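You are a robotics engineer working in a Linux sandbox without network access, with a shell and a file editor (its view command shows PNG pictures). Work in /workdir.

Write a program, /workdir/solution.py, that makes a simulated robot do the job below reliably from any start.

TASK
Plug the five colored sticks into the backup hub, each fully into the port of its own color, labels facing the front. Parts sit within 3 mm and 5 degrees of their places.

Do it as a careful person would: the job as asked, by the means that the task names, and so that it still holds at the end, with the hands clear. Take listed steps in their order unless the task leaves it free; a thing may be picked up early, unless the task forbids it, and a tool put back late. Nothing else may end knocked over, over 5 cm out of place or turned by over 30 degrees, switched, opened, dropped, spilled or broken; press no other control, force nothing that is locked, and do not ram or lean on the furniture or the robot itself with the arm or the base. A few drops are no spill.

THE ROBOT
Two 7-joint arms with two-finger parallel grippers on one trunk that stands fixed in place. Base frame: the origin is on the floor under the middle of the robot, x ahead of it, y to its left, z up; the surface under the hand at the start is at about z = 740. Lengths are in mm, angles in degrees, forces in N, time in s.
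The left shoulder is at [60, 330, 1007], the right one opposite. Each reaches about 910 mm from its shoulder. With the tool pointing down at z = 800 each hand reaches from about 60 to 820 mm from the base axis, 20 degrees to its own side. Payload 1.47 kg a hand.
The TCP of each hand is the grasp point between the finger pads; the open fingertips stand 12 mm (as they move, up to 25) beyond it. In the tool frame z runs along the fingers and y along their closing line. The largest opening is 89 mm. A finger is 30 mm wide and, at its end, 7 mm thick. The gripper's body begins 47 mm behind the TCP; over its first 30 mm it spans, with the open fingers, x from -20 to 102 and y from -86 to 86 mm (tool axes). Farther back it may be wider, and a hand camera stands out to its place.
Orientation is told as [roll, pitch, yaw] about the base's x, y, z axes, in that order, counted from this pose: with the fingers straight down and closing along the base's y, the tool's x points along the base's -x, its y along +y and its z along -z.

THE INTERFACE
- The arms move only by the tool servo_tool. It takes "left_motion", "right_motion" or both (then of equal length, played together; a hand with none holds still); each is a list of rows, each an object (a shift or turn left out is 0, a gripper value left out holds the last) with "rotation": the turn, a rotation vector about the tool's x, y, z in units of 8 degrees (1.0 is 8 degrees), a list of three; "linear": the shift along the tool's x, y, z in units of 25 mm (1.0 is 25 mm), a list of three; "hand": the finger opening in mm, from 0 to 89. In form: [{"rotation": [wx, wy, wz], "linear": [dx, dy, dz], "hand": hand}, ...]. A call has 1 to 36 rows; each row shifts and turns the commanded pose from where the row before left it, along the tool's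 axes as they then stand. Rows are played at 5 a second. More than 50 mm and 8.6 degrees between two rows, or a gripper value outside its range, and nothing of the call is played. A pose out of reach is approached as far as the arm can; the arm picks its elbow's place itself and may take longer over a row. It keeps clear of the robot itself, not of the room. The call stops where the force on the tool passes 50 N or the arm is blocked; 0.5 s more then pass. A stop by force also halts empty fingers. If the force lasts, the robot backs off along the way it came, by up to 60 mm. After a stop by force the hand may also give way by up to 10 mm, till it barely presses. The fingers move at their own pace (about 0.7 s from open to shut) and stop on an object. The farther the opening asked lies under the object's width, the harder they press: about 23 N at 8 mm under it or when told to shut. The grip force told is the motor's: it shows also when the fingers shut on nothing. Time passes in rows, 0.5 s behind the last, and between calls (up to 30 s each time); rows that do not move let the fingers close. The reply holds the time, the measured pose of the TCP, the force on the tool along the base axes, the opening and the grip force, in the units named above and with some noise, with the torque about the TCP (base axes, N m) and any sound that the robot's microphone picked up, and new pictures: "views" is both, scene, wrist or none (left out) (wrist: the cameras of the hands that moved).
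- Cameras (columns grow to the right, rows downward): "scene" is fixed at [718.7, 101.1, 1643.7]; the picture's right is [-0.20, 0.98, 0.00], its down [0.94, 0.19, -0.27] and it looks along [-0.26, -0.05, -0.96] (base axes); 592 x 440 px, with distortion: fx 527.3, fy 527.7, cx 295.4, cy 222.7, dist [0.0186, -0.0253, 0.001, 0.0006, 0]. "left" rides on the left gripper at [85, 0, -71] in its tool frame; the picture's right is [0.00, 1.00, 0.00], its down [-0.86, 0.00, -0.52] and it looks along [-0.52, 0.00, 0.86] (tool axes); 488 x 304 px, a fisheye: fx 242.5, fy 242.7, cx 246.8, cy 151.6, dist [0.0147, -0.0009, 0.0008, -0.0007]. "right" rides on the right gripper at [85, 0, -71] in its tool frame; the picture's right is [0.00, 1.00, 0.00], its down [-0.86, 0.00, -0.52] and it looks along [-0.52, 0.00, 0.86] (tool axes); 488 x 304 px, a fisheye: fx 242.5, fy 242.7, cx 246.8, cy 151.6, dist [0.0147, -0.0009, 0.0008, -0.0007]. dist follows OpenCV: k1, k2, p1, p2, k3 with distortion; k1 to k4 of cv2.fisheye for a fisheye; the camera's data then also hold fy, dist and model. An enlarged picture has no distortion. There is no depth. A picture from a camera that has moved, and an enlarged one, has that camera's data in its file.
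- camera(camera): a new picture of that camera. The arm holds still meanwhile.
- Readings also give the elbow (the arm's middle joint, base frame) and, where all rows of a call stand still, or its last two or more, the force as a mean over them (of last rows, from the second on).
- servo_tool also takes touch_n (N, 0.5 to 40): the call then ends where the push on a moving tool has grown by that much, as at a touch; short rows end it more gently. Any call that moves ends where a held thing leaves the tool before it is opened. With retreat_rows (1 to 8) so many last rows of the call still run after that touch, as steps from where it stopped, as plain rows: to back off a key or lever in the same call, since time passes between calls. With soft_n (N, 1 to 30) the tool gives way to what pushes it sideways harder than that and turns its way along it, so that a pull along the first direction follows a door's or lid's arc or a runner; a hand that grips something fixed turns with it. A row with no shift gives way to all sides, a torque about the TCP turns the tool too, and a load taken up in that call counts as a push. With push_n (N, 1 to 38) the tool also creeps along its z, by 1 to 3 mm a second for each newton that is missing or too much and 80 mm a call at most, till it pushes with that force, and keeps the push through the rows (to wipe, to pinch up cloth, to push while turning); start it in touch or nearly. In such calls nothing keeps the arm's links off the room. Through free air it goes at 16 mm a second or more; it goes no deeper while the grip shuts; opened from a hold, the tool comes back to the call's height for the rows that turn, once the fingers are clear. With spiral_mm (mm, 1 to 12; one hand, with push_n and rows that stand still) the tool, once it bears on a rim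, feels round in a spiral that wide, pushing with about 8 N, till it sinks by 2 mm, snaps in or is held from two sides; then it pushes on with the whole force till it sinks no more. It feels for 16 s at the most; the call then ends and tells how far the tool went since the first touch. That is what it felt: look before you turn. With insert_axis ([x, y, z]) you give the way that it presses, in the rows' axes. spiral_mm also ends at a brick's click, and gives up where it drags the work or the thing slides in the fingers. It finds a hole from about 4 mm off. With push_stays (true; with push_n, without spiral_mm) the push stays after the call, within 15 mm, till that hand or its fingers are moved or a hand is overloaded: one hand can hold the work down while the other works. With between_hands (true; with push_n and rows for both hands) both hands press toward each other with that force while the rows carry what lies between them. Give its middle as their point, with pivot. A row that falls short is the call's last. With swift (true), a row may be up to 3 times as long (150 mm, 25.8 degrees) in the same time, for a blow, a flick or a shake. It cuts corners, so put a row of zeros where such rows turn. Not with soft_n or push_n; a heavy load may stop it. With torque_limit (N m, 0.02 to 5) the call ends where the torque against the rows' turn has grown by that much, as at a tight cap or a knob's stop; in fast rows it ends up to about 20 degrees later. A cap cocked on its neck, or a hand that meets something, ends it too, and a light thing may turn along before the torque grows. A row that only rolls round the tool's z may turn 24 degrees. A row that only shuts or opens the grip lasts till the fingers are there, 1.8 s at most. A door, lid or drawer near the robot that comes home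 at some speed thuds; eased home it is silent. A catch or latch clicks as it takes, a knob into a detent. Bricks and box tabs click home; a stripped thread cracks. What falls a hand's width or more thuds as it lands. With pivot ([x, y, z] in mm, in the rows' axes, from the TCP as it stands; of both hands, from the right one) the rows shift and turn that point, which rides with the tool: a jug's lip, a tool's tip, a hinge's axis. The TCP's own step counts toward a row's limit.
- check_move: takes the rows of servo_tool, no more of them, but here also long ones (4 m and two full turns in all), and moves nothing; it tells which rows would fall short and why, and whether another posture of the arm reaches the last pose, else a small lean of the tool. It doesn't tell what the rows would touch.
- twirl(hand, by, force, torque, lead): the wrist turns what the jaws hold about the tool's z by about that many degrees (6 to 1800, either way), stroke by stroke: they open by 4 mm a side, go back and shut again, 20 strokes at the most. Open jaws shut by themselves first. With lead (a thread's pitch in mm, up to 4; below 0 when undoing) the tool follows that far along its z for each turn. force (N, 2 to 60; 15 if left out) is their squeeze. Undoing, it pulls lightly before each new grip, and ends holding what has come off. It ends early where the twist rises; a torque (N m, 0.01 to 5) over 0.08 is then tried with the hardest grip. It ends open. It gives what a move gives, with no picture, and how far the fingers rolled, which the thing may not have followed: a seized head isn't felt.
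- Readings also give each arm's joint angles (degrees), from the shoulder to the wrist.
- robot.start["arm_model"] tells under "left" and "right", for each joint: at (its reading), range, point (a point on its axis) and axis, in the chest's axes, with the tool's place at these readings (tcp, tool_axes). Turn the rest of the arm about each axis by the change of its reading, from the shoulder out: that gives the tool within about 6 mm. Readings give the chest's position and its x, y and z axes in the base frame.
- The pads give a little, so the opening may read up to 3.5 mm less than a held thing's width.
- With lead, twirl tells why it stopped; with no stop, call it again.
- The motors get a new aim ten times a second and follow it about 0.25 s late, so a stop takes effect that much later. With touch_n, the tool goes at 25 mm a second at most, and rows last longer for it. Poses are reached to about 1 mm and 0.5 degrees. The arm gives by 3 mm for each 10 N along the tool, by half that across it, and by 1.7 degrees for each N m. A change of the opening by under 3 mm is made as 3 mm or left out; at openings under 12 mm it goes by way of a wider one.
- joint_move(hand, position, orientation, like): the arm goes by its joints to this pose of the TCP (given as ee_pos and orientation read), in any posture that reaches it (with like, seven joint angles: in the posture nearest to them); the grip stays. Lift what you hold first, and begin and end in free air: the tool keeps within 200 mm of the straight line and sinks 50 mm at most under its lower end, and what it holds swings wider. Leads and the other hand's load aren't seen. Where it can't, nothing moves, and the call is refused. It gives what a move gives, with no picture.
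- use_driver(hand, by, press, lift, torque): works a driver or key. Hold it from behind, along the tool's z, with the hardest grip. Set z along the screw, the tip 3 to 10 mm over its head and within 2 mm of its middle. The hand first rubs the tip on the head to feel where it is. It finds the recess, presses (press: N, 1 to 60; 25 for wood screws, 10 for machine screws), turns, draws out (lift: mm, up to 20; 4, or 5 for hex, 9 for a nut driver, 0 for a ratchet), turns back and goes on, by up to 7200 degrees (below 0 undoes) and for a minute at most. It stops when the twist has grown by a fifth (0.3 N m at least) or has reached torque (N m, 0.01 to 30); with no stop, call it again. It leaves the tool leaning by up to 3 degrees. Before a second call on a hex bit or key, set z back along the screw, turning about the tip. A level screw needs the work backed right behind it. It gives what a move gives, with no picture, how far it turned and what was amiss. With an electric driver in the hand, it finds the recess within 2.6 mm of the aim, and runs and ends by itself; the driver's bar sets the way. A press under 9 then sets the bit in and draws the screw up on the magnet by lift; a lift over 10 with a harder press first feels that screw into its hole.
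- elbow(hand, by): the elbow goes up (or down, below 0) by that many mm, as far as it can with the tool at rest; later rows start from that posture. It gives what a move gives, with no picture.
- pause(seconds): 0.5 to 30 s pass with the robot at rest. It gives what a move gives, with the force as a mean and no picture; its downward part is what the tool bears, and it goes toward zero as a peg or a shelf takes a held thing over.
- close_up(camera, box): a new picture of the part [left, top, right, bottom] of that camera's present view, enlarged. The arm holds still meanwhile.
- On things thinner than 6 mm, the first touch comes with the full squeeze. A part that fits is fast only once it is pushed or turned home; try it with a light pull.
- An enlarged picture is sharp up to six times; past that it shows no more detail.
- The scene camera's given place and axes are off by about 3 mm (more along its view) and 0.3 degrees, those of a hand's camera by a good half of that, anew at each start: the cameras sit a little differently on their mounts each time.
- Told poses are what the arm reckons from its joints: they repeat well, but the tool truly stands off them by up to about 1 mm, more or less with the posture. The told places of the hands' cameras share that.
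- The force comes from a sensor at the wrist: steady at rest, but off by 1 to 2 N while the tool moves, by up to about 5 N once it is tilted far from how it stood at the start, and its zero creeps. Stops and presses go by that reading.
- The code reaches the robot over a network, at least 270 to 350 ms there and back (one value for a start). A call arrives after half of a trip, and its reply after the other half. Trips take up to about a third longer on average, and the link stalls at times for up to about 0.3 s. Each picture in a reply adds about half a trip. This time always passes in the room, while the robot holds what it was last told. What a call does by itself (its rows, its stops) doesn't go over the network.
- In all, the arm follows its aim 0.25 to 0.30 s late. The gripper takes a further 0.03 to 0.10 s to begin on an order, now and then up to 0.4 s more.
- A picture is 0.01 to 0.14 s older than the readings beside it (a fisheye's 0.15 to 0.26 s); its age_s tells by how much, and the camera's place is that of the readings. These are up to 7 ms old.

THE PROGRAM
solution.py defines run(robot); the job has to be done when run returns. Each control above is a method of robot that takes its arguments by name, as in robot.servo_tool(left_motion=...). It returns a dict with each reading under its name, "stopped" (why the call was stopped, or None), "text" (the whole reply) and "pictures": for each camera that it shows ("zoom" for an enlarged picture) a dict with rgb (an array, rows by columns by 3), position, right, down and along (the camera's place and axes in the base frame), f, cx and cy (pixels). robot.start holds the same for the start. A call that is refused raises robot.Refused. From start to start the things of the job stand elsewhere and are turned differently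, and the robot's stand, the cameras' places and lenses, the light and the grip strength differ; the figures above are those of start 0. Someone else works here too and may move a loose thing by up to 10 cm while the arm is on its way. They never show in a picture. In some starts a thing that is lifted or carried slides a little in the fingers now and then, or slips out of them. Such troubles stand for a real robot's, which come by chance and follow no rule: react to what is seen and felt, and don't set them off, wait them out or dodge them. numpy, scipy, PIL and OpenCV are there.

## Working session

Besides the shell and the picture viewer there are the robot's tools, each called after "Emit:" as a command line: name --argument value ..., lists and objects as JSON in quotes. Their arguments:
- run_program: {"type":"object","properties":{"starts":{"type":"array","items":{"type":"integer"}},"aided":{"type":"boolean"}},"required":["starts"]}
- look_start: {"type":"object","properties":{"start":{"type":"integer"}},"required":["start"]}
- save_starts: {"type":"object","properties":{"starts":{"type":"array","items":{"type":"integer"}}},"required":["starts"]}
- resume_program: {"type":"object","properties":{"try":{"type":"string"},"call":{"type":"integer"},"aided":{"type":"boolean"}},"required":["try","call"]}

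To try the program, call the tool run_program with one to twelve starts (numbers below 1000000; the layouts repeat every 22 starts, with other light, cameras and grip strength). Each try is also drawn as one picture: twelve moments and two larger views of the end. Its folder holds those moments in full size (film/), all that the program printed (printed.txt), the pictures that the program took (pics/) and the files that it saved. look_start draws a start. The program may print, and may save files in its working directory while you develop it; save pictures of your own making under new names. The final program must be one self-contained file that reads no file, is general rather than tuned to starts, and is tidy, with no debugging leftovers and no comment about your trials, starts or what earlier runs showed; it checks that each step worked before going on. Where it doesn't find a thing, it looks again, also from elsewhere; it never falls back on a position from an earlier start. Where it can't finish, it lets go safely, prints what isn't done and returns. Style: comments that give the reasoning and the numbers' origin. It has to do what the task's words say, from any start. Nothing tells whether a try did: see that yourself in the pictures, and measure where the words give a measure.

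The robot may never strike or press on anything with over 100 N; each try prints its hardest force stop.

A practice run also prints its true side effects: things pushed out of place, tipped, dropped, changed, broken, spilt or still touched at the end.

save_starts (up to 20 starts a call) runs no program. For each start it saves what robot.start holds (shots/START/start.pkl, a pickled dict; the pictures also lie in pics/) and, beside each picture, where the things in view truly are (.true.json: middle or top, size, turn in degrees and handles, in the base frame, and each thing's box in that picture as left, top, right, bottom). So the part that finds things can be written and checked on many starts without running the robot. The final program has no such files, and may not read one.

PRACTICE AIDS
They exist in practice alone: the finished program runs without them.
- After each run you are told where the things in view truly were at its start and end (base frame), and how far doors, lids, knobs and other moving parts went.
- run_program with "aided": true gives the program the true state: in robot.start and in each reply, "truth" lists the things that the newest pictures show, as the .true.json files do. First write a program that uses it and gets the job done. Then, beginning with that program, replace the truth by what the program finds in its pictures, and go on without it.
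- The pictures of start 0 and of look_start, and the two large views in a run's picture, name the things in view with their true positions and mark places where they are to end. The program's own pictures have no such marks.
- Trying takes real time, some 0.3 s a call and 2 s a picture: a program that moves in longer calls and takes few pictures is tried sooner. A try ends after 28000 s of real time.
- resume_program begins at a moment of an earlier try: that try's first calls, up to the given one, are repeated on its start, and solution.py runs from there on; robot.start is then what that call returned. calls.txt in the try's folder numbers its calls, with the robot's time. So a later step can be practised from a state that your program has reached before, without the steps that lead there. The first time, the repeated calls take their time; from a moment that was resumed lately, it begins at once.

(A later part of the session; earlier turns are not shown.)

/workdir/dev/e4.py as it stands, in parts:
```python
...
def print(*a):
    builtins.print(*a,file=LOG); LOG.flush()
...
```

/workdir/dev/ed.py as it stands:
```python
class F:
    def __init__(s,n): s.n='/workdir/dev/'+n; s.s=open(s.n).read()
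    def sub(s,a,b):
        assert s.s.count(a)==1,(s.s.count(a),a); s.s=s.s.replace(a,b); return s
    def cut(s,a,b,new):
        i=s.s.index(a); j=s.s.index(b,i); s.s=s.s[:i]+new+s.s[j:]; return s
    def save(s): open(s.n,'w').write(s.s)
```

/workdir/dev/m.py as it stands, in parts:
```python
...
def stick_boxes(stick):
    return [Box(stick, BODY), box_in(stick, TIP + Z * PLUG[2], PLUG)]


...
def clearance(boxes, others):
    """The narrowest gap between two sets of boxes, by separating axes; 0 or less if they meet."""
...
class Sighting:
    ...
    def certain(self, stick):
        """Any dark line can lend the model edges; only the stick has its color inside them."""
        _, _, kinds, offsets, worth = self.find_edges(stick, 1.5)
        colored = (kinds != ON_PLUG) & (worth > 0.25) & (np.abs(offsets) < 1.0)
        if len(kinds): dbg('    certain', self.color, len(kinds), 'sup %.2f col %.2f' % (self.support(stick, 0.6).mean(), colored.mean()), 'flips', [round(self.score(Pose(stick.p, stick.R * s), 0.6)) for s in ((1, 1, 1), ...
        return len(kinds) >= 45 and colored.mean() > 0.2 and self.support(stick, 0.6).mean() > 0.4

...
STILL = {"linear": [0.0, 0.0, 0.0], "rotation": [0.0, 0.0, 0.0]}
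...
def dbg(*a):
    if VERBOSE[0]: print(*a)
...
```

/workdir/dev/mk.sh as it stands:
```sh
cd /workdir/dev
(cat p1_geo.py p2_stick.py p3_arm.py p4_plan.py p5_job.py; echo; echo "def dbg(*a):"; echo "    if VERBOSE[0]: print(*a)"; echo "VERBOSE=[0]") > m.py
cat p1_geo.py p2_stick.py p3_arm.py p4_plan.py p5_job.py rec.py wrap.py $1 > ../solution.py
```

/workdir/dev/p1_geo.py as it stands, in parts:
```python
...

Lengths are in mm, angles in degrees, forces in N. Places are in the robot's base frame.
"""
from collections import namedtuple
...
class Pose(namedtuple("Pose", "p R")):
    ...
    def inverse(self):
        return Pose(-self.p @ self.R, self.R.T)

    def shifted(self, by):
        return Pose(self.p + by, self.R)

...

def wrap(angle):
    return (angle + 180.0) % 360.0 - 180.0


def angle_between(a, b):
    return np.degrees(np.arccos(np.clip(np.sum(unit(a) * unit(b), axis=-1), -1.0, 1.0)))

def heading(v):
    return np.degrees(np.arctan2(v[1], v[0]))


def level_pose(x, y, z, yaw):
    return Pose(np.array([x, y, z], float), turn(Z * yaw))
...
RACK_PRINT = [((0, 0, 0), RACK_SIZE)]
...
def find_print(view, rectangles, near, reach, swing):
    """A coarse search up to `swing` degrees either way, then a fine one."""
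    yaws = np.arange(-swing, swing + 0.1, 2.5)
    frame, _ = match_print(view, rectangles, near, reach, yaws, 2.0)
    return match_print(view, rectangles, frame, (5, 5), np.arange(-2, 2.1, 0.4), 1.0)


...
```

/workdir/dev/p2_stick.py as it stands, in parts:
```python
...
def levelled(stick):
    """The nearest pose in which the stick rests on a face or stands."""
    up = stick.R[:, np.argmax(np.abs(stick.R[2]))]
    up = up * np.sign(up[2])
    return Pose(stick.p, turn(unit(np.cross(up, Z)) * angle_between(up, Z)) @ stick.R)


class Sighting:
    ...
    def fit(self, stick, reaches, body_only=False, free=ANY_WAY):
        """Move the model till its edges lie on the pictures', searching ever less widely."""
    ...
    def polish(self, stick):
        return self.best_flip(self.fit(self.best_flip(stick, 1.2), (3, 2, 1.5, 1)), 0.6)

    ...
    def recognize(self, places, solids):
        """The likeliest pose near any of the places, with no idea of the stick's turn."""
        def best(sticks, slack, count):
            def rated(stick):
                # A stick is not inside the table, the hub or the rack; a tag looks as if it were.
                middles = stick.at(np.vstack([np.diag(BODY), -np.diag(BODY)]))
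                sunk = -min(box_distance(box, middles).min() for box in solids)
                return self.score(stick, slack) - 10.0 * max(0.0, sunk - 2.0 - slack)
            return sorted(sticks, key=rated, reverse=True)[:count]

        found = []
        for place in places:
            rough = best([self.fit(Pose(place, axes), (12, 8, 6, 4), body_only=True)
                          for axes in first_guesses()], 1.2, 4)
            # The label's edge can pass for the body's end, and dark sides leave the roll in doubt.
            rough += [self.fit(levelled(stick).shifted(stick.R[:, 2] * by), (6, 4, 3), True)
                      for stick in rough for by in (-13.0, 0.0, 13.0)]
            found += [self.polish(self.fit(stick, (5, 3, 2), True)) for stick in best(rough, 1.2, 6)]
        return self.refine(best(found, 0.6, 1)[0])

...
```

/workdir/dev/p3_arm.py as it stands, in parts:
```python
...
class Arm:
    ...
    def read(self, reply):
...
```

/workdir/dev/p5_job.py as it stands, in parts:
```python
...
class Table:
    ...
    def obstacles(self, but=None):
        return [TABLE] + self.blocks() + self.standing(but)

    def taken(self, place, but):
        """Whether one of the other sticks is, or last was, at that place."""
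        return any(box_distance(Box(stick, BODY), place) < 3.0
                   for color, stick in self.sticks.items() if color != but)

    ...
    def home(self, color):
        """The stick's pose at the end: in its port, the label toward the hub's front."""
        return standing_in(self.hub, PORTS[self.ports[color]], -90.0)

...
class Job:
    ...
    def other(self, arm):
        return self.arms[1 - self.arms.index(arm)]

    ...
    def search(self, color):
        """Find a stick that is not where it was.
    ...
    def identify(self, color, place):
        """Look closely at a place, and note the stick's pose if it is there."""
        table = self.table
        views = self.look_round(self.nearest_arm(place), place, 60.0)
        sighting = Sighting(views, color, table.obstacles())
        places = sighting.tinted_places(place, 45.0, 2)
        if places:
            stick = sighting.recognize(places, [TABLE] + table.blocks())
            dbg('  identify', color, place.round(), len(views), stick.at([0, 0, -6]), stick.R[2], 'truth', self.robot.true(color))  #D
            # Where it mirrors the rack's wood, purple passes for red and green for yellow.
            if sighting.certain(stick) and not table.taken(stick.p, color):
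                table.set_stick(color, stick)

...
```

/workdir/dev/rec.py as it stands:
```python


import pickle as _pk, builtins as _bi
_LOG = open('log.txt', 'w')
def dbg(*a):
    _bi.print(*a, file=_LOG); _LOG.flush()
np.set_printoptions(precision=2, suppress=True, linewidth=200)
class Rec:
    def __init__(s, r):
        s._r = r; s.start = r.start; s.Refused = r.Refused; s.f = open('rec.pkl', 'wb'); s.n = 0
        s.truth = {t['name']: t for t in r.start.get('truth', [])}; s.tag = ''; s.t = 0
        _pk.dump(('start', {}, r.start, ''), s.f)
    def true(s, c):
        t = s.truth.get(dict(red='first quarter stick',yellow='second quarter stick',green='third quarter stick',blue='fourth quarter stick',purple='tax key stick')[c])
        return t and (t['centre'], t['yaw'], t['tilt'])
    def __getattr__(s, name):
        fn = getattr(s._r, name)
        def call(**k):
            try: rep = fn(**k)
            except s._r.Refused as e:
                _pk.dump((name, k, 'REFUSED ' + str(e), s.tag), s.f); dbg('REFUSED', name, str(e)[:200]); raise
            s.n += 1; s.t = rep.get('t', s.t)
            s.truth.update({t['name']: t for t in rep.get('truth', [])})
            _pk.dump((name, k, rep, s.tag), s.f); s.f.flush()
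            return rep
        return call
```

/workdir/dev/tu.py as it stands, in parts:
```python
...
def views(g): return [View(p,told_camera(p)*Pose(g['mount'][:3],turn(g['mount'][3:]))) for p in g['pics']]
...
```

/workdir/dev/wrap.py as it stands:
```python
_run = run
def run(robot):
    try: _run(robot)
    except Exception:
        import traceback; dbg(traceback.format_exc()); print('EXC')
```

```bash
cd /workdir/dev; python3 dig.py 019 | tail -60; cd ../runs; grep -v "certain\|  cal \|fingers yell" 019_start38/log.txt | cut -c1-220 | sed -n 1,140p
```

```text
019_start34 STOP right [643.1 -41.  875.5] 0.0 []
019_start35 STOP right [ 582.7 -142.7  856.1] 0.0 []
019_start35 STOP right [425.1 -29.  842. ] 0.0 []
019_start35 STOP right [ 582.8 -110.1  855.2] 0.0 []
019_start36 STOP right [631.5 -98.5 848.1] 0.0 []
019_start36 STOP right [412.9  -9.5 861.7] 0.0 []
019_start36 STOP right [425.1   1.5 814.5] 0.0 []
019_start37 STOP right [583.6 -42.8 855.1] 0.0 []
019_start37 STOP right [411.2  -7.6 837. ] 0.0 []
019_start38 STOP right [718.3 -69.  876.8] 0.0 []
019_start38 STOP right [ 585.1 -110.8  856.1] 11.9 []
019_start38 NO CLEAR PATH [324.46 -75.9  890.25] [390.98 -51.79 878.45] 11.0
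019_start38 STOP right [ 584.6 -100.1  872.7] 0.0 []
019_start39 STOP right [582.4 -72.3 852.1] 0.0 []
019_start39 STOP left [512.4 -33.5 868.2] 0.0 []
019_start39 STOP right [401.2 -50.8 817.5] 0.0 []
block hub          n  39  min 0.52 (019_39) p5 0.52 med 0.62 p95 0.68 max 0.69 (019_37)
block rack         n  39  min 0.89 (019_39) p5 0.89 med 0.92 p95 0.93 max 0.93 (019_3)
cal marks          n  48  min 4.00 (019_26) p5 4.00 med 5.50 p95 10.00 max 10.00 (019_26)
mount err          n  16  min 0.04 (019_3) p5 0.06 med 0.12 p95 0.17 max 0.18 (019_38)
rack score         n   8  min 0.85 (019_26) p5 0.85 med 0.87 p95 0.89 max 0.89 (019_35)
slots min          n   8  min 0.44 (019_26) p5 0.45 med 0.53 p95 0.58 max 0.58 (019_3)
slots other        n   8  min 0.08 (019_36) p5 0.08 med 0.12 p95 0.15 max 0.15 (019_35)
tags min           n   8  min 0.06 (019_26) p5 0.13 med 0.57 p95 0.69 max 0.70 (019_38)
tags other         n   8  min 0.00 (019_26) p5 0.00 med 0.00 p95 0.00 max 0.00 (019_26)
inspect d          n 113  min 0.14 (019_35) p5 0.33 med 0.69 p95 1.61 max 4.23 (019_38)
inspect dz         n 113  min -1.46 (019_38) p5 -0.74 med 0.06 p95 0.80 max 2.25 (019_38)
inspect rot        n 113  min 0.00 (019_34) p5 0.03 med 0.31 p95 0.97 max 175.62 (019_38)
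cert n             n 181  min 66.00 (019_37) p5 88.00 med 112.00 p95 211.00 max 273.00 (019_35)
cert sup           n 181  min 0.16 (019_38) p5 0.50 med 0.79 p95 0.88 max 0.97 (019_35)
cert col           n 181  min 0.00 (019_38) p5 0.40 med 0.86 p95 0.98 max 1.00 (019_35)
flip lead          n 181  min 0.00 (019_38) p5 6.00 med 22.00 p95 44.00 max 53.00 (019_35)
port marks         n  40  min 1.00 (019_35) p5 2.00 med 2.00 p95 2.00 max 2.00 (019_26)
port d             n  40  min 0.16 (019_36) p5 0.22 med 0.99 p95 1.50 max 1.96 (019_36)
port err           n  40  min 0.00 (019_3) p5 0.00 med 0.03 p95 0.08 max 0.09 (019_36)
port tint          n  40  min 0.67 (019_26) p5 0.70 med 0.80 p95 0.87 max 0.89 (019_39)
slide              n  41  min -0.70 (019_26) p5 -0.50 med 0.10 p95 1.20 max 4.10 (019_37)
slide sup          n  41  min 0.44 (019_34) p5 0.49 med 0.66 p95 0.86 max 0.89 (019_35)
snap force         n  40  min 20.00 (019_26) p5 20.00 med 20.00 p95 20.00 max 25.00 (019_39)
seat depth         n  40  min 10.60 (019_3) p5 10.60 med 11.35 p95 11.70 max 11.90 (019_26)
seat x             n  40  min -1.42 (019_39) p5 -0.51 med 0.27 p95 0.91 max 0.92 (019_26)
seat y             n  40  min -0.93 (019_38) p5 -0.84 med -0.22 p95 0.49 max 0.68 (019_38)
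snapped            n  40  min 1.00 (019_26) p5 1.00 med 1.00 p95 1.00 max 1.00 (019_26)
located dist hub   n  28  min 0.10 (019_38) p5 0.54 med 0.95 p95 3.10 max 3.20 (019_39)
located angle      n  42  min 0.00 (019_26) p5 0.00 med 0.10 p95 0.40 max 0.40 (019_36)
located dist rack  n  14  min 0.10 (019_3) p5 0.10 med 0.20 p95 0.23 max 0.30 (019_39)
over z             n  40  min -0.02 (019_35) p5 0.09 med 0.53 p95 1.02 max 1.35 (019_38)
over xy            n  40  min 0.04 (019_3) p5 0.23 med 0.88 p95 1.53 max 1.62 (019_3)
spiral             n   1  min 0.29 (019_37) p5 0.29 med 0.29 p95 0.29 max 0.29 (019_37)
  block hub [587.73 -96.73 776.  ] 0.1 0.61
   located hub 0.0 0.0
  block rack [727.57 -97.17 764.  ] 0.1 0.91
   located rack 0.0 0.0
  mount left [-0.66 -2.31 -2.68] [-0.06 -0.25 -0.12] [ 589.86 -101.09  776.  ] -0.08 0.18
  mount right [-0.56 -2.65  0.38] [0.06 0.05 0.04] [589.96 -99.87 776.  ] 0.02 0.07
  rack [730.04 -99.73 764.  ] 0.1 0.89 from [727.57 -97.17 764.  ]
  assign [4 0 6 2 3] [0.91 0.83 0.57 0.66 0.66] 0.11
  assign [0 1 2 3 4] [0.88 0.79 0.7  0.8  0.79] 0.0
plan red direct right w 12/22 tcp [ 0.  0. 16.] z [ 0.21 -0.   -0.98] span 602 t 67.8
  inspect right red [729.9  -58.24 781.21] d [-0.46  0.07 -1.25] [0.   0.   0.31] truth ([730.0, -58.0, 781.0], 0.0, 0)
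  grip right err [0.59 0.36 1.06] trim [ 0.85 -1.91 -2.07] opening 11.9 12.0 [-0.4 -0.4  0.5]
FORCED 0 17 [718.3, -69.0, 876.8]
    STOP right [718.3 -69.  876.8] 0.0 []
MISHAP The red stick it slipped out of the fingers t 91.0
  block hub [587.75 -96.71 776.  ] 0.1 0.61
   located hub 0.0 0.0
  block rack [727.56 -97.22 764.  ] 0.1 0.91
   located rack 0.1 0.0
  scene red [array([ 300., -234.,  764.]), array([300., -90., 764.])] truth ([730.0, -58.0, 781.0], 0.0, 0)
  identify red [ 300. -234.  764.] 2 [ 286.89 -208.46  810.43] [1. 0. 0.] truth ([730.0, -58.0, 781.0], 0.0, 0)
plan red direct right w 12/22 tcp [ 0.  0. 16.] z [-0.59  0.   -0.81] span 180 t 105.2
  inspect right red [ 284.15 -221.98  812.69] d [-3.24 -1.54  2.25] [-175.62   -0.     -0.  ] truth ([730.0, -58.0, 781.0], 0.0, 0)
MISHAP The red stick it is not where it was t 117.0
  block hub [587.73 -96.61 776.  ] 0.1 0.62
   located hub 0.1 0.0
  block rack [727.56 -97.22 764.  ] 0.1 0.91
   located rack 0.0 0.0
  scene red [array([300., -13., 764.])] truth ([730.0, -58.0, 781.0], 0.0, 0)
  identify red [300. -13. 764.] 4 [258.47   4.73 807.43] [-1.  0.  0.] truth ([730.0, -58.0, 781.0], 0.0, 0)
    short right (np.float64(3.017945396278694), np.float64(0.3770743491726545))
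  search red [ 286.91 -214.46  764.  ] 2 [array([273., -35., 772.]), array([ 280., -101.,  789.]), array([280., -51., 796.])]
  identify red [273. -35. 772.] 3 [269.2  -78.72 805.41] [ 0. -1.  0.] truth ([730.0, -58.0, 781.0], 0.0, 0)
  identify red [ 280. -101.  789.] 3 [ 275.05 -115.39  814.29] [ 0.04 -0.23 -0.97] truth ([730.0, -58.0, 781.0], 0.0, 0)
  identify red [280. -51. 796.] 3 [278.51 -79.16 801.28] [ 0. -0. -1.] truth ([730.0, -58.0, 781.0], 0.0, 0)
  search red [660.  -99.8 764. ] 4 [array([729., -59., 790.]), array([ 620., -183.,  786.]), array([727., -64., 803.])]
  identify red [729. -59. 790.] 4 [730.18 -58.03 781.12] [-0.  0.  1.] truth ([730.0, -58.0, 781.0], 0.0, 0)
plan red direct right w 12/22 tcp [ 0.  0. 16.] z [ 0.21 -0.   -0.98] span 602 t 229.1
  inspect right red [730.35 -58.05 781.43] d [ 0.18 -0.02  0.31] [-0.   -0.    0.04] truth ([730.0, -58.0, 781.0], 0.0, 0)
  grip right err [ 0.36 -0.15 -0.51] trim [-0.3   0.13  0.65] opening 11.9 12.0 [-0.1  0.   0.2]
  port red marks 2 d [-0.62  0.52  0.  ] err 0.02 tint 0.83 from [-0.09  9.61 -0.87]
    fingers red slid 0.6 n 15 mean 0.87
  touch err [ 0.03 -0.21 -0.47] [ 0.53 -0.11] depth 2.2
    pressed 10.0 [ 584.  -187.5  821.4] [-4.2 -1.1  9.6] False
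  feel depth 5.8 [-0.2  0.1  0.5]
    pressed 20.0 [ 584.4 -187.8  815.9] [-8.3 -1.9 17.6] True
  SEAT right red depth 11.2 lateral (tool) [ 0.1  -0.93] [-0.8  0.   0.5] True
  inspect right red [ 583.82 -187.48  792.89] d [ 0.46 -0.13 -0.11] [ 0.    0.   -0.07] truth ([584.0, -188.0, 794.0], -91.0, 0)
plan yellow direct right w 12/22 tcp [ 0.  0. 16.] z [-0.1   0.   -0.99] span 578 t 283.3
  inspect right yellow [ 729.91 -226.21  781.17] d [-0.52 -0.56 -0.98] [ 0.    0.   -0.43] truth ([730.0, -226.0, 781.0], 180.0, 0)
  grip right err [-0.03 -0.51 -0.84] trim [ 0.61  0.32 -0.38] opening 11.9 12.0 [-0.4  0.3  0.3]
  port yellow marks 2 d [ 0.94 -0.76  0.  ] err 0.06 tint 0.87 from [-0.69 -0.64  0.27]
  touch err [ 0.16  0.02 -0.03] [-0.44 -0.88] depth 1.1
    pressed 10.0 [ 584.6 -144.1  821.3] [-6.8 -1.   8.9] False
  feel depth 6.0 [-1.4  0.5  0.4]
    pressed 20.0 [ 584.3 -143.8  816. ] [-10.4  -1.7  16.7] True
  SEAT right yellow depth 11.3 lateral (tool) [ 0.32 -0.43] [-2.3  1.6  0.5] True
  inspect right yellow [ 584.53 -143.73  793.11] d [-0.01  0.38  0.11] [ 0.    0.   -0.09] truth ([584.0, -144.0, 794.0], -90.0, 0)
plan green direct right w 12/22 tcp [ 0.  0. 16.] z [-0.31  0.   -0.95] span 619 t 331.3
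  inspect right green [730.01  25.72 781.26] d [-0.25  0.94 -1.46] [ 0.   -0.   -0.66] truth ([730.0, 26.0, 781.0], 180.0, 0)
  grip right err [-0.1   0.02 -0.07] trim [-1.09  0.56  0.26] opening 11.9 12.0 [-0.3  0.2  0.3]
FORCED 14 17 [585.1, -110.8, 856.1]
    STOP right [ 585.1 -110.8  856.1] 11.9 []
MISHAP The green stick the right hand did not get to its place t 359.2
  block hub [587.78 -96.77 776.  ] 0.1 0.61
   located hub 0.5 0.0
  block rack [727.58 -97.19 764.  ] 0.1 0.91
   located rack 0.0 0.0
  scene green [array([392.,   5., 764.])] truth ([384.0, 3.0, 750.0], -125.0, 90)
  identify green [392.   5. 764.] 4 [383.64   2.72 749.65] [ 1.  0. -0.] truth ([384.0, 3.0, 750.0], -125.0, 90)
plan green pass left w 12/22 tcp [ 17.91   0.   -14.  ] z [-1.  0. -0.] span 379 t 387.3
  inspect left green [383.55   2.22 749.55] d [-0.09 -0.49 -0.09] [0.06 0.   0.  ] truth ([384.0, 3.0, 750.0], -125.0, 90)
  grip left err [ 0.15 -0.13 -0.33] trim [-0.14  0.36  0.27] opening 11.9 12.0 [ 0.3 -0.2  0.1]
  inspect right green [389.98   6.03 821.74] d [-0.25  1.54  0.53] [ 0.64 -0.36  0.51] truth ([390.0, 5.0, 822.0], 90.0, 45)
  taking [ 0.  0. 30.] [ 0.  0. -1.]
    NO CLEAR PATH [324.46 -75.9  890.25] [390.98 -51.79 878.45] 11.0
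  grip right err [ 0.2  -0.17 -0.56] trim [-0.02 -0.59 -0.75] opening 11.9 12.0 [-0.8  0.9  0.4]
FORCED 24 27 [584.6, -100.1, 872.7]
    STOP right [ 584.6 -100.1  872.7] 0.0 []
MISHAP The green stick it slipped out of the fingers t 468.8
  block hub [587.73 -96.68 776.  ] 0.1 0.57
   located hub 0.6 0.0
  block rack [727.56 -97.19 764.  ] 0.1 0.91
   located rack 0.0 0.0
  scene green [array([597., -95., 764.])] truth ([599.0, -99.0, 782.0], -97.0, 90)
  identify green [597. -95. 764.] 4 [598.75 -98.81 782.02] [ 0. -1.  0.] truth ([599.0, -99.0, 782.0], -97.0, 90)
plan green lift right w 20/30 tcp [  0.   -21.69  14.  ] z [ 0.  1. -0.] span 530 t 488.9
  inspect right green [598.77 -98.77 781.76] d [ 0.01  0.01 -0.26] [-0.    0.26 -0.  ] truth ([599.0, -99.0, 782.0], -97.0, 90)
  grip right err [-0.31 -0.67 -0.85] trim [-0.87  0.9   0.55] opening 20.0 20.0 [-0.1  0.4  0.4]
  block hub [587.72 -96.9  776.  ] 0.1 0.61
   located hub 0.6 0.0
  block rack [727.57 -97.18 764.  ] 0.1 0.91
   located rack 0.0 0.0
  scene green [array([382.,  -0., 764.]), array([ 343., -335.,  764.])] truth ([371.0, -1.0, 746.0], -90.0, 90)
  identify green [382.  -0. 764.] 4 [370.04  -0.64 745.93] [-0. -1.  0.] truth ([371.0, -1.0, 746.0], -90.0, 90)
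plan green pass right w 20/30 tcp [  0.   -21.69 -14.  ] z [ 0.  1. -0.] span 371 t 545.1
  inspect right green [369.72  -0.9  745.6 ] d [-0.33 -0.27 -0.33] [-0.    0.08 -0.  ] truth ([371.0, -1.0, 746.0], -90.0, 90)
  grip right err [ 0.39  0.23 -0.81] trim [0.52 0.83 0.79] opening 0.0 20.0 [-0.3  0.   0.3]
MISHAP The green stick the fingers did not shut on it t 566.1
  block hub [587.72 -96.8  776.  ] 0.1 0.62
   located hub 0.6 0.0
  block rack [727.57 -97.2  764.  ] 0.1 0.91
   located rack 0.0 0.0
  scene green [array([411.,  89., 764.]), array([ 336., -341.,  764.])] truth ([399.0, 91.0, 746.0], -90.0, 90)
  identify green [411.  89. 764.] 4 [398.83  90.16 744.96] [ 0. -1.  0.] truth ([399.0, 91.0, 746.0], -90.0, 90)
plan green pass left w 20/30 tcp [  0.   -24.69 -14.  ] z [ 0.  1. -0.] span 333 t 585.5
  inspect left green [398.32  89.53 745.59] d [-0.51 -0.58  0.63] [ 0.   -0.44  0.  ] truth ([399.0, 91.0, 746.0], -90.0, 90)
  grip left err [-0.22 -0.28 -0.42] trim [-0.08  0.52  0.38] opening 20.0 20.0 [ 0.5 -0.8 -0.2]
  inspect right green [389.87   5.64 820.53] d [-0.26  1.78 -0.31] [-0.18 -0.04 -0.36] truth ([390.0, 4.0, 821.0], -180.0, 45)
  taking [ 0.  0. 30.] [ 0.  0. -1.]
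  grip right err [ 0.   -0.2   0.28] trim [-0.17  0.99 -0.08] opening 11.9 12.0 [-0.6 -0.1  0.1]
  port green marks 2 d [-0.28 -0.06  0.  ] err 0.03 tint 0.78 from [-0.5  -0.09  1.18]
    fingers green slid -0.5 n 15 mean 0.51
  touch err [-0.22  0.37 -0.02] [-0.32  0.37] depth 3.2
    pressed 10.0 [584.4 -99.9 833.9] [-5.2 -1.8  9.9] False
  feel depth 6.3 [-1.   0.2  0.6]
    pressed 20.0 [585.1 -99.3 828.3] [-8.5 -3.4 15.5] True
  SEAT right green depth 11.8 lateral (tool) [0.67 0.68] [-1.6 -0.1  2.8] True
  inspect right green [585.09 -99.81 793.17] d [0.87 0.37 0.17] [ 0.    0.   -0.04] truth ([584.0, -100.0, 794.0], -90.0, 1)
plan blue direct right w 12/22 tcp [ 0.  0. 16.] z [ 0.1  -0.   -0.99] span 597 t 673.5
  inspect right blue [ 729.7  -141.82  781.05] d [-0.6   0.17 -1.32] [-0.    0.    0.31] truth ([730.0, -142.0, 781.0], 0.0, 0)
  grip right err [ 0.17 -0.22  0.27] trim [0.7  0.15 0.4 ] opening 11.9 12.0 [-0.5  0.5  0.2]
  port blue marks 2 d [-0.65  0.96  0.  ] err 0.01 tint 0.81 from [-0.41 -0.53 -0.75]
    fingers blue slid 0.3 n 15 mean 0.72
  touch err [ 0.24 -0.79 -0.85] [ 0.24 -0.19] depth 3.7
    pressed 10.0 [584.  -55.4 820.4] [-4.6 -1.7  9.2] False
  feel depth 5.8 [-0.9  0.1  0.5]
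    pressed 20.0 [584.  -55.4 814.6] [-9.3 -3.4 17.8] True
  SEAT right blue depth 11.7 lateral (tool) [-0.01 -0.54] [-1.   0.5  0.8] True
  inspect right blue [583.8  -55.28 793.18] d [ 0.34 -0.07  0.18] [-0.  -0.   0.5] truth ([584.0, -56.0, 793.0], -90.0, 0)
plan purple direct right w 12/22 tcp [ 0.  0. 16.] z [-0.1   0.   -0.99] span 610 t 721.4
  inspect right purple [729.98 -99.98 781.95] d [-0.31  0.29  0.15] [ 0.    0.   -0.24] truth ([730.0, -100.0, 781.0], 180.0, 0)
  grip right err [0.28 0.02 0.38] trim [ 0.48  0.44 -0.9 ] opening 11.9 12.0 [-0.7  0.3  0.3]
  port purple marks 2 d [ 0.27 -0.86  0.  ] err 0.01 tint 0.77 from [ 0.02 -0.31  0.65]
    fingers purple slid 0.8 n 15 mean 0.63
  touch err [-0.04  0.85 -0.35] [-0.14  0.15] depth 2.3
    pressed 10.0 [583.9 -11.3 821.2] [-5.  -2.8  9.5] False
  feel depth 4.9 [-1.4 -0.3  2.4]
    pressed 20.0 [584.2 -11.3 815.4] [-8.7 -5.2 18.8] True
  SEAT right purple depth 10.6 lateral (tool) [0.45 0.16] [-0.3  0.3  1. ] True
```

```bash
cd /workdir/dev; python3 - <<'E'
from ed import F
f=F('p5_job.py')
f.sub('''            # Where it mirrors the rack's wood, purple passes for red and green for yellow.
            if sighting.certain(stick) and not table.taken(stick.p, color):
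''','''            # Where it mirrors the rack's wood, purple passes for red and green for yellow. The
            # floor's boards pass for a red stick, too, but for one that rests on nothing.
            rests = clearance(stick_boxes(stick), table.obstacles()) < 5.0
            if sighting.certain(stick) and rests and not table.taken(stick.p, color):
''')
f.save()
E
cat > half.py <<'E'

# development only: weakens the first pushes on some sticks and tilts them, to exercise the second push
class Weak:
    def __init__(s, r):
        s._r = r; s.start = r.start; s.Refused = r.Refused; s.n = 0
        s.rng = np.random.default_rng(int(abs(r.start['left_ee_pos'][0] * 10)))
    def __getattr__(s, name): return getattr(s._r, name)
    def servo_tool(s, **k):
        if k.get('push_n', 0) >= 20 and 'spiral_mm' not in k:
            if k['push_n'] == 20: s.n += 1
            if s.n % 2 == 1:
                sd = 'left' if 'left_motion' in k else 'right'
                last = k['push_n'] == 30
                k = dict(k, push_n=3.0)
                if last and s.rng.random() < 0.7:
                    rot = (s.rng.normal(size=3) * [0.5, 0.5, 0.2]).clip(-0.6, 0.6).tolist()
                    dbg('TILT', np.array(rot) * 8)
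                    s._r.servo_tool(**{sd + '_motion': [dict(STILL, rotation=rot), STILL]}, pivot=[0, 0, 48])
        return s._r.servo_tool(**k)
_run2 = run
def run(robot): _run2(Weak(robot))
E
sh mk.sh half.py
```

```text
(no output)
```

Emit:
run_program --starts '[26,35,36]' --aided true

```text
start 26: the program ran to its end; ended at 516 s after 272 calls; force stops 0; side effects: none; picture: runs/020_start26/film.png
truly, at the start (base frame, mm): first quarter stick middle [731.0, 90.0, 781.0], turned -1.0 degrees; second quarter stick middle [728.0, -78.0, 781.0], turned 179.0 degrees; third quarter stick middle [732.0, 174.0, 781.0], turned 179.0 degrees; fourth quarter stick middle [730.0, 6.0, 781.0], turned -1.0 degrees; tax key stick middle [730.0, 48.0, 781.0], turned 179.0 degrees; old black stick middle [732.0, 132.0, 781.0], turned -1.0 degrees; backup hub middle [590.0, 50.0, 758.0], turned 90.0 degrees; stick rack middle [730.0, 48.0, 752.0], turned 89.0 degrees; old white stick middle [729.0, -36.0, 781.0], turned -1.0 degrees
truly, at the end (base frame, mm): first quarter stick middle [584.0, -38.0, 794.0], turned -90.0 degrees; second quarter stick middle [584.0, 6.0, 794.0], turned -90.0 degrees; third quarter stick middle [584.0, 50.0, 793.0], turned -90.0 degrees; fourth quarter stick middle [584.0, 94.0, 794.0], turned -90.0 degrees; tax key stick middle [584.0, 138.0, 794.0], turned -90.0 degrees; backup hub middle [590.0, 50.0, 758.0], turned 90.0 degrees; old black stick middle [732.0, 132.0, 781.0], turned -1.0 degrees
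All five sticks sit home in their ports, with their labels to the front.

start 35: the program ran to its end; ended at 527 s after 289 calls; force stops 0; side effects: none; picture: runs/020_start35/film.png
truly, at the start (base frame, mm): first quarter stick middle [730.0, -58.0, 781.0], turned 0.0 degrees; second quarter stick middle [730.0, -226.0, 781.0], turned 180.0 degrees; third quarter stick middle [730.0, 26.0, 781.0], turned 180.0 degrees; fourth quarter stick middle [730.0, -142.0, 781.0], turned 0.0 degrees; tax key stick middle [730.0, -100.0, 781.0], turned 180.0 degrees; backup hub middle [590.0, -100.0, 758.0], turned 90.0 degrees; old black stick middle [730.0, -16.0, 781.0], turned 0.0 degrees
truly, at the end (base frame, mm): first quarter stick middle [584.0, -188.0, 794.0], turned -90.0 degrees; second quarter stick middle [584.0, -144.0, 794.0], turned -90.0 degrees; third quarter stick middle [584.0, -100.0, 794.0], turned -90.0 degrees; fourth quarter stick middle [584.0, -56.0, 794.0], turned -90.0 degrees; tax key stick middle [584.0, -12.0, 794.0], turned -89.0 degrees; backup hub middle [590.0, -100.0, 758.0], turned 90.0 degrees; old white stick middle [730.0, -184.0, 781.0], turned 0.0 degrees
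All five sticks sit home in their ports, with their labels to the front.

start 36: the program ran to its end; ended at 545 s after 301 calls; force stops 0; side effects: none; picture: runs/020_start36/film.png
truly, at the start (base frame, mm): first quarter stick middle [680.0, 42.0, 781.0], turned 0.0 degrees; second quarter stick middle [680.0, -126.0, 781.0], turned 180.0 degrees; third quarter stick middle [680.0, 126.0, 781.0], turned 180.0 degrees; fourth quarter stick middle [680.0, -42.0, 781.0], turned 0.0 degrees; tax key stick middle [680.0, 0.0, 781.0], turned 180.0 degrees; backup hub middle [540.0, 0.0, 758.0], turned 90.0 degrees; old black stick middle [680.0, 84.0, 781.0], turned 0.0 degrees; stick rack middle [680.0, 0.0, 752.0], turned 90.0 degrees; old white stick middle [680.0, -84.0, 781.0], turned 0.0 degrees
truly, at the end (base frame, mm): first quarter stick middle [534.0, -88.0, 794.0], turned -90.0 degrees; second quarter stick middle [534.0, -44.0, 794.0], turned -90.0 degrees; third quarter stick middle [534.0, 0.0, 794.0], turned -90.0 degrees; fourth quarter stick middle [534.0, 44.0, 794.0], turned -90.0 degrees; tax key stick middle [534.0, 88.0, 794.0], turned -90.0 degrees; old white stick middle [680.0, -84.0, 781.0], turned 0.0 degrees; backup hub middle [540.0, 0.0, 758.0], turned 90.0 degrees; old black stick middle [680.0, 84.0, 781.0], turned 0.0 degrees
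All five sticks sit home in their ports, with their labels to the front.
```

```bash
cd /workdir/runs; grep  "plan \|TILT\|SEAT\|inspect\|MISHAP\|STOP\|REPLAN\|over" 020_start26/log.txt 020_start36/log.txt -h | cut -c1-200
```

```text
plan red direct left w 12/22 tcp [ 0.  0. 16.] z [ 0.21 -0.   -0.98] span 590 t 66.7
  inspect left red [731.11  90.26 781.39] d [ 0.   -0.83  0.14] [0.   0.   0.23] truth ([731.0, 90.0, 781.0], -1.0, 0)
TILT [0.88 4.8  1.12]
  SEAT left red depth 5.1 lateral (tool) [-3.18  0.55] [-1.  -0.8  1.1] False
  inspect left red [583.4  -35.33 798.96] d [-0.66  2.23  5.93] [ 0.81 -4.75 -1.18] truth ([584.0, -36.0, 799.0], -92.0, 5)
plan red direct left w 12/22 tcp [ 0.  0. 16.] z [-0.1   0.   -0.99] span 564 t 126.2
  inspect left red [584.27 -36.29 798.83] d [ 0.82 -0.99 -0.12] [ 0.54  0.2  -0.32] truth ([584.0, -36.0, 799.0], -92.0, 5)
  SEAT left red depth 11.7 lateral (tool) [-1.34  0.52] [-4.2  0.8  2.8] True
  inspect left red [584.79 -38.15 793.  ] d [ 0.81 -1.09 -0.  ] [0.   0.   0.74] truth ([584.0, -38.0, 794.0], -90.0, 0)
plan yellow direct right w 12/22 tcp [ 0.  0. 16.] z [-0.21  0.   -0.98] span 593 t 159.5
  inspect right yellow [727.97 -78.21 780.96] d [-0.77 -0.92 -0.85] [-0.   -0.   -0.43] truth ([728.0, -78.0, 781.0], 179.0, 0)
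TILT [ 0.45 -4.8  -3.37]
  SEAT right yellow depth 5.9 lateral (tool) [ 4.22 -0.3 ] [-3.9 -1.   2.5] False
  inspect right yellow [584.93   7.79 799.11] d [0.19 3.09 6.09] [ 0.01 -4.18  1.13] truth ([584.0, 8.0, 799.0], -88.0, 4)
plan yellow direct right w 12/22 tcp [ 0.  0. 16.] z [-0.1   0.   -0.99] span 548 t 216.7
  inspect right yellow [585.01   8.11 799.35] d [0.07 0.31 0.24] [-0.    0.12  0.3 ] truth ([584.0, 8.0, 799.0], -88.0, 4)
  SEAT right yellow depth 11.2 lateral (tool) [ 1.03 -0.01] [-3.3 -0.3  2.5] True
  inspect right yellow [585.22   6.07 793.44] d [0.49 0.93 0.44] [0.   0.   0.26] truth ([585.0, 6.0, 794.0], -89.0, 1)
plan green direct left w 12/22 tcp [ 0.  0. 16.] z [-0.1   0.   -0.99] span 590 t 245.7
  inspect left green [732.3  174.05 781.76] d [ 0.13 -0.67  0.26] [ 0.    0.   -0.16] truth ([732.0, 174.0, 781.0], 179.0, 0)
    STOP left [584.4  49.6 816. ] 12.1 ['stopped in row 5 (left hand): it sank and bears again, or is held from two sides; the commanded pose is now the measured one']
  SEAT left green depth 10.6 lateral (tool) [ 0.3  -0.41] [ 0.6 -0.6  0.5] True
  inspect left green [584.86  49.65 792.6 ] d [ 0.06 -0.06 -0.4 ] [ 0.    0.   -0.71] truth ([584.0, 50.0, 793.0], -90.0, 0)
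plan blue direct left w 12/22 tcp [ 0.  0. 16.] z [ 0.21 -0.   -0.98] span 623 t 298.1
  inspect left blue [729.45   6.38 781.06] d [-0.53 -0.6  -0.57] [ 0.   -0.   -0.69] truth ([730.0, 6.0, 781.0], -1.0, 0)
TILT [2.19 0.99 3.04]
  SEAT left blue depth 6.1 lateral (tool) [-0.72  1.93] [-1.3 -3.6  2.4] False
  inspect left blue [582.56  95.33 798.54] d [-1.65  0.69  5.53] [ 1.95 -1.62 -0.46] truth ([583.0, 95.0, 799.0], -90.0, 3)
plan blue direct left w 12/22 tcp [ 0.  0. 16.] z [-0.1   0.   -0.99] span 500 t 356.1
  inspect left blue [583.48  94.35 799.01] d [ 0.84 -0.99  0.47] [ 0.69  0.13 -0.06] truth ([583.0, 95.0, 799.0], -90.0, 3)
  SEAT left blue depth 11.1 lateral (tool) [-0.57  0.29] [-1.7  0.4  0.4] True
  inspect left blue [584.67  93.58 793.17] d [ 0.67 -1.23  0.17] [-0.    0.   -0.11] truth ([584.0, 94.0, 794.0], -90.0, 0)
plan purple direct left w 12/22 tcp [ 0.  0. 16.] z [-0.21  0.   -0.98] span 606 t 388.4
  inspect left purple [730.21  48.36 781.6 ] d [-0.21 -0.4   0.35] [ 0.    0.   -0.45] truth ([730.0, 48.0, 781.0], 179.0, 0)
  SEAT left purple depth 5.6 lateral (tool) [ 0.02 -0.21] [-0.7  0.1  2.7] False
  inspect left purple [584.83 137.73 798.13] d [ 0.41 -0.16  5.13] [ 0.   -0.   -0.84] truth ([584.0, 138.0, 799.0], -90.0, 0)
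plan purple direct left w 12/22 tcp [ 0.  0. 16.] z [-0.1   0.   -0.99] span 496 t 439.4
  inspect left purple [584.64 137.67 798.51] d [-0.19 -0.07  0.38] [-0.    0.   -0.19] truth ([584.0, 138.0, 799.0], -90.0, 0)
  SEAT left purple depth 11.1 lateral (tool) [-1.18 -0.12] [-3.4 -0.2  1.4] True
  inspect left purple [584.86 137.66 793.87] d [ 0.44 -0.23  0.87] [ 0.  -0.  -0.5] truth ([584.0, 138.0, 794.0], -90.0, 0)
  over red [ 0.32 -1.17  0.54]
  over yellow [ 0.08 -0.88  0.72]
  over green [ 0.37 -0.91  0.42]
  over blue [-0.09 -0.46  0.72]
  over purple [-0.   -0.36  0.46]
plan red direct left w 12/22 tcp [ 0.  0. 16.] z [ 0.1  -0.   -0.99] span 586 t 65.5
  inspect left red [679.58  41.89 780.89] d [-0.69 -0.25 -0.19] [0.   0.   0.03] truth ([680.0, 42.0, 781.0], 0.0, 0)
TILT [ 1.81  2.2  -1.76]
  SEAT left red depth 6.4 lateral (tool) [-1.16  1.24] [0.1 0.3 2.4] False
  inspect left red [532.94 -86.32 798.59] d [-1.12  0.77  5.59] [ 1.79 -2.45  1.44] truth ([533.0, -87.0, 799.0], -89.0, 3)
plan red direct left w 12/22 tcp [ 0.  0. 16.] z [-0.1   0.   -0.99] span 561 t 119.8
  inspect left red [533.45 -86.93 798.99] d [ 0.52 -0.63  0.4 ] [-0.01  0.17  0.04] truth ([533.0, -87.0, 799.0], -89.0, 3)
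  SEAT left red depth 11.3 lateral (tool) [-0.44  0.34] [-3.   0.8  0.9] True
  inspect left red [534.6  -88.31 793.12] d [ 0.73 -1.48  0.12] [0.  0.  0.1] truth ([534.0, -88.0, 794.0], -90.0, 0)
plan yellow direct right w 12/22 tcp [ 0.  0. 16.] z [-0.1   0.   -0.99] span 554 t 152.0
  inspect right yellow [ 680.46 -127.1   781.56] d [-0.02 -0.94  0.19] [ 0.    0.   -0.13] truth ([680.0, -126.0, 781.0], 180.0, 0)
TILT [ 0.6   3.13 -0.08]
  SEAT right yellow depth 5.7 lateral (tool) [-1.87  0.3 ] [-0.8  1.5  2.9] False
  inspect right yellow [535.37 -46.58 798.22] d [ 0.45 -1.77  5.21] [-0.78  3.27  0.1 ] truth ([534.0, -45.0, 799.0], -90.0, 3)
plan yellow direct right w 12/22 tcp [ 0.  0. 16.] z [ 0.1  -0.   -0.99] span 490 t 205.1
  inspect right yellow [534.77 -45.99 798.55] d [-0.62  0.63  0.32] [ 0.25 -0.38 -0.51] truth ([534.0, -45.0, 799.0], -90.0, 3)
  SEAT right yellow depth 11.5 lateral (tool) [-1.2  0.1] [-1.   0.8  0.5] True
  inspect right yellow [534.48 -44.54 792.81] d [-0.52  0.61 -0.19] [ 0.   -0.   -0.84] truth ([534.0, -44.0, 794.0], -90.0, 0)
plan green direct left w 12/22 tcp [ 0.  0. 16.] z [-0.1   0.   -0.99] span 554 t 240.9
  inspect left green [679.61 125.71 781.55] d [-0.72 -0.29  0.12] [ 0.   0.  -0.3] truth ([680.0, 126.0, 781.0], 180.0, 0)
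TILT [-3.55  0.45 -1.  ]
  SEAT left green depth 5.8 lateral (tool) [-0.48 -2.82] [-0.7  1.5  2.4] False
  inspect left green [533.07  -0.46 799.26] d [-1.58 -0.28  6.25] [ 3.06  0.81 -0.11] truth ([533.0, -1.0, 799.0], -90.0, 3)
plan green direct left w 12/22 tcp [ 0.  0. 16.] z [ 0.1  -0.   -0.99] span 480 t 297.2
  inspect left green [532.58   0.43 798.57] d [-0.49  0.91 -0.69] [-0.01 -0.15  0.14] truth ([533.0, -1.0, 799.0], -90.0, 3)
  SEAT left green depth 11.6 lateral (tool) [-0.07  0.22] [-0.2  1.4  0.6] True
  inspect left green [533.84   0.44 793.12] d [-0.48  0.71  0.12] [0.   0.   0.12] truth ([534.0, 0.0, 794.0], -90.0, 0)
plan blue direct right w 12/22 tcp [ 0.  0. 16.] z [ 0.1  -0.   -0.99] span 586 t 333.8
  inspect right blue [680.5  -43.53 781.5 ] d [ 0.09 -1.7   0.49] [0.   0.   0.03] truth ([680.0, -42.0, 781.0], 0.0, 0)
TILT [-4.8   3.89  2.44]
  SEAT right blue depth 4.7 lateral (tool) [-3.09 -3.57] [-1.2 -1.2  2.8] False
  inspect right blue [536.14  45.13 799.94] d [1.88 2.06 6.91] [-4.11 -3.73  0.85] truth ([536.0, 46.0, 800.0], -90.0, 5)
plan blue direct right w 12/22 tcp [ 0.  0. 16.] z [-0.1   0.   -0.99] span 544 t 388.9
  inspect right blue [536.95  44.97 799.7 ] d [ 0.77 -0.17 -0.24] [ 0.33  0.01 -0.29] truth ([536.0, 46.0, 800.0], -90.0, 5)
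  SEAT right blue depth 11.0 lateral (tool) [0.73 0.2 ] [-0.4 -0.4  2.7] True
  inspect right blue [535.36  43.39 793.34] d [ 0.66 -0.08  0.34] [-0.   -0.    0.18] truth ([534.0, 44.0, 794.0], -90.0, 0)
plan purple direct right w 12/22 tcp [ 0.  0. 16.] z [-0.1   0.   -0.99] span 605 t 420.4
  inspect right purple [680.32  -1.66 780.89] d [-0.06 -1.75  0.37] [ 0.   0.  -0.2] truth ([680.0, 0.0, 781.0], -180.0, 0)
  SEAT right purple depth 6.3 lateral (tool) [ 0.44 -0.14] [0.1 0.4 0.5] False
  inspect right purple [535.46  87.35 798.67] d [0.42 0.38 5.67] [-0.   -0.   -0.04] truth ([534.0, 88.0, 799.0], -90.0, 1)
plan purple direct right w 12/22 tcp [ 0.  0. 16.] z [-0.1   0.   -0.99] span 543 t 472.9
  inspect right purple [535.27  87.43 798.61] d [-0.18  0.08 -0.06] [0.   0.   0.36] truth ([534.0, 88.0, 799.0], -90.0, 1)
  SEAT right purple depth 11.3 lateral (tool) [1.04 0.17] [-2.3 -0.4  0.1] True
  inspect right purple [535.77  87.51 793.71] d [0.73 0.54 0.71] [-0.   -0.    0.45] truth ([534.0, 88.0, 794.0], -90.0, 0)
  over red [-0.09 -0.79  0.37]
  over yellow [-0.37 -0.52  0.69]
  over green [ 0.01 -0.49  0.54]
  over blue [-1.38 -1.    0.57]
  over purple [-1.47 -0.59  0.52]
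```

```bash
cd /workdir/dev; cat > final.sh <<'E'
cd /workdir/dev
cat p1_geo.py p2_stick.py p3_arm.py p4_plan.py p5_job.py | grep -v '#D$' > ../solution.py
python3 - <<'P'
import ast,re,collections
s=open('/workdir/solution.py').read()
t=ast.parse(s)
print('lines',s.count('\n'))
for i,l in enumerate(s.split('\n'),1):
    if len(l)>100: print('long',i,len(l),l)
    if re.search(r'dbg|truth|\bRec\b|\s$',l): print('left',i,l)
words=collections.Counter(re.findall(r'[A-Za-z_]\w*',s))
names={n.id for n in ast.walk(t) if isinstance(n,ast.Name) and isinstance(n.ctx,ast.Store)}|{n.name for n in ast.walk(t) if isinstance(n,(ast.FunctionDef,ast.ClassDef))}|{n.attr for n in ast.walk(t) if isinstance(n,ast.Attribute) and isinstance(n.ctx,ast.Store)}|{a.name for n in ast.walk(t) if isinstance(n,ast.ImportFrom) for a in n.names}
print('once',[n for n in names if words[n]<2])
for f in ast.walk(t):
    if isinstance(f,ast.FunctionDef):
        st={n.id for n in ast.walk(f) if isinstance(n,ast.Name) and isinstance(n.ctx,ast.Store)}|{a.arg for a in f.args.args}
        ld={n.id for n in ast.walk(f) if isinstance(n,ast.Name) and isinstance(n.ctx,ast.Load)}
        if st-ld-{'_','self'}: print('unused in',f.name,st-ld-{'_','self'})
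P
E
sh final.sh
```

```text
lines 1646
long 624 101             found += [self.polish(self.fit(stick, (5, 3, 2), True)) for stick in best(rough, 1.2, 6)]
long 1175 101         rack, score = max((find_print(view, RACK_PRINT, self.rack, (12, 12), 2.5) for view in views),
long 1284 101         """Measure the hand camera's mounting, and the hub, on the hub's print. Returns the views."""
long 1318 102         self.scene_errors = {name: table.tops[name] * top.inverse() for name, top in in_scene.items()}
once ['wrap', '__mul__']
```

```bash
cd /workdir/dev; python3 - <<'E'
from ed import F
f=F('p1_geo.py')
f.sub('''def wrap(angle):
    return (angle + 180.0) % 360.0 - 180.0


''','')
f.sub('''def heading(v):
    return np.degrees(np.arctan2(v[1], v[0]))


''','')
f.sub('''Lengths are in mm, angles in degrees, forces in N. Places are in the robot's base frame.
''','''The scene camera finds the hub and the rack. Each hand camera is calibrated on the hub's print,
and together they tell each port's color and each stick's slot and the way its label faces.
Then, stick by stick: measure it from close by, take it by its broad faces, measure its port,
feel the plug in, push till it snaps, let go and see that it sits home. A stick that slips out
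or is moved is looked for, and stood up again by passing it from one hand to the other.

Lengths are in mm, angles in degrees, forces in N. Places are in the robot's base frame.
''')
f.save()
f=F('p2_stick.py')
f.sub('''            found += [self.polish(self.fit(stick, (5, 3, 2), True)) for stick in best(rough, 1.2, 6)]
''','''            found += [self.polish(self.fit(stick, (5, 3, 2), body_only=True))
                      for stick in best(rough, 1.2, 6)]
''')
f.sub('''            rough += [self.fit(levelled(stick).shifted(stick.R[:, 2] * by), (6, 4, 3), True)
                      for stick in rough for by in (-13.0, 0.0, 13.0)]
''','''            variants = [levelled(stick).shifted(stick.R[:, 2] * by)
                        for stick in rough for by in (-13.0, 0.0, 13.0)]
            rough += [self.fit(stick, (6, 4, 3), body_only=True) for stick in variants]
''')
f.save()
f=F('p5_job.py')
f.sub('''        rack, score = max((find_print(view, RACK_PRINT, self.rack, (12, 12), 2.5) for view in views),
                          key=lambda result: result[1])
''','''        matches = [find_print(view, RACK_PRINT, self.rack, (12, 12), 2.5) for view in views]
        rack, score = max(matches, key=lambda match: match[1])
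''')
f.sub('''"""Measure the hand camera's mounting, and the hub, on the hub's print. Returns the views."""''','''"""Measure the camera's mounting, and the hub, on the hub's print. Returns the views."""''')
f.sub('''        self.scene_errors = {name: table.tops[name] * top.inverse() for name, top in in_scene.items()}
''','''        for name, top in in_scene.items():
            self.scene_errors[name] = table.tops[name] * top.inverse()
''')
f.save()
E
cat > devgeo.py <<'E'

def wrap(angle):
    return (angle + 180.0) % 360.0 - 180.0
def heading(v):
    return np.degrees(np.arctan2(v[1], v[0]))
E
sed -i 's/p5_job.py; echo;/p5_job.py devgeo.py; echo;/; s/p5_job.py rec.py/p5_job.py devgeo.py rec.py/' mk.sh; cat mk.sh; sh final.sh; grep -n "heading" ../solution.py; cd ..; python3 -c "import solution"
```

```text
cd /workdir/dev
(cat p1_geo.py p2_stick.py p3_arm.py p4_plan.py p5_job.py devgeo.py; echo; echo "def dbg(*a):"; echo "    if VERBOSE[0]: print(*a)"; echo "VERBOSE=[0]") > m.py
cat p1_geo.py p2_stick.py p3_arm.py p4_plan.py p5_job.py devgeo.py rec.py wrap.py $1 > ../solution.py
lines 1647
once ['__mul__']
681:    """Fingers down, the camera toward the heading `yaw`, the fingers leaning that way too."""
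```

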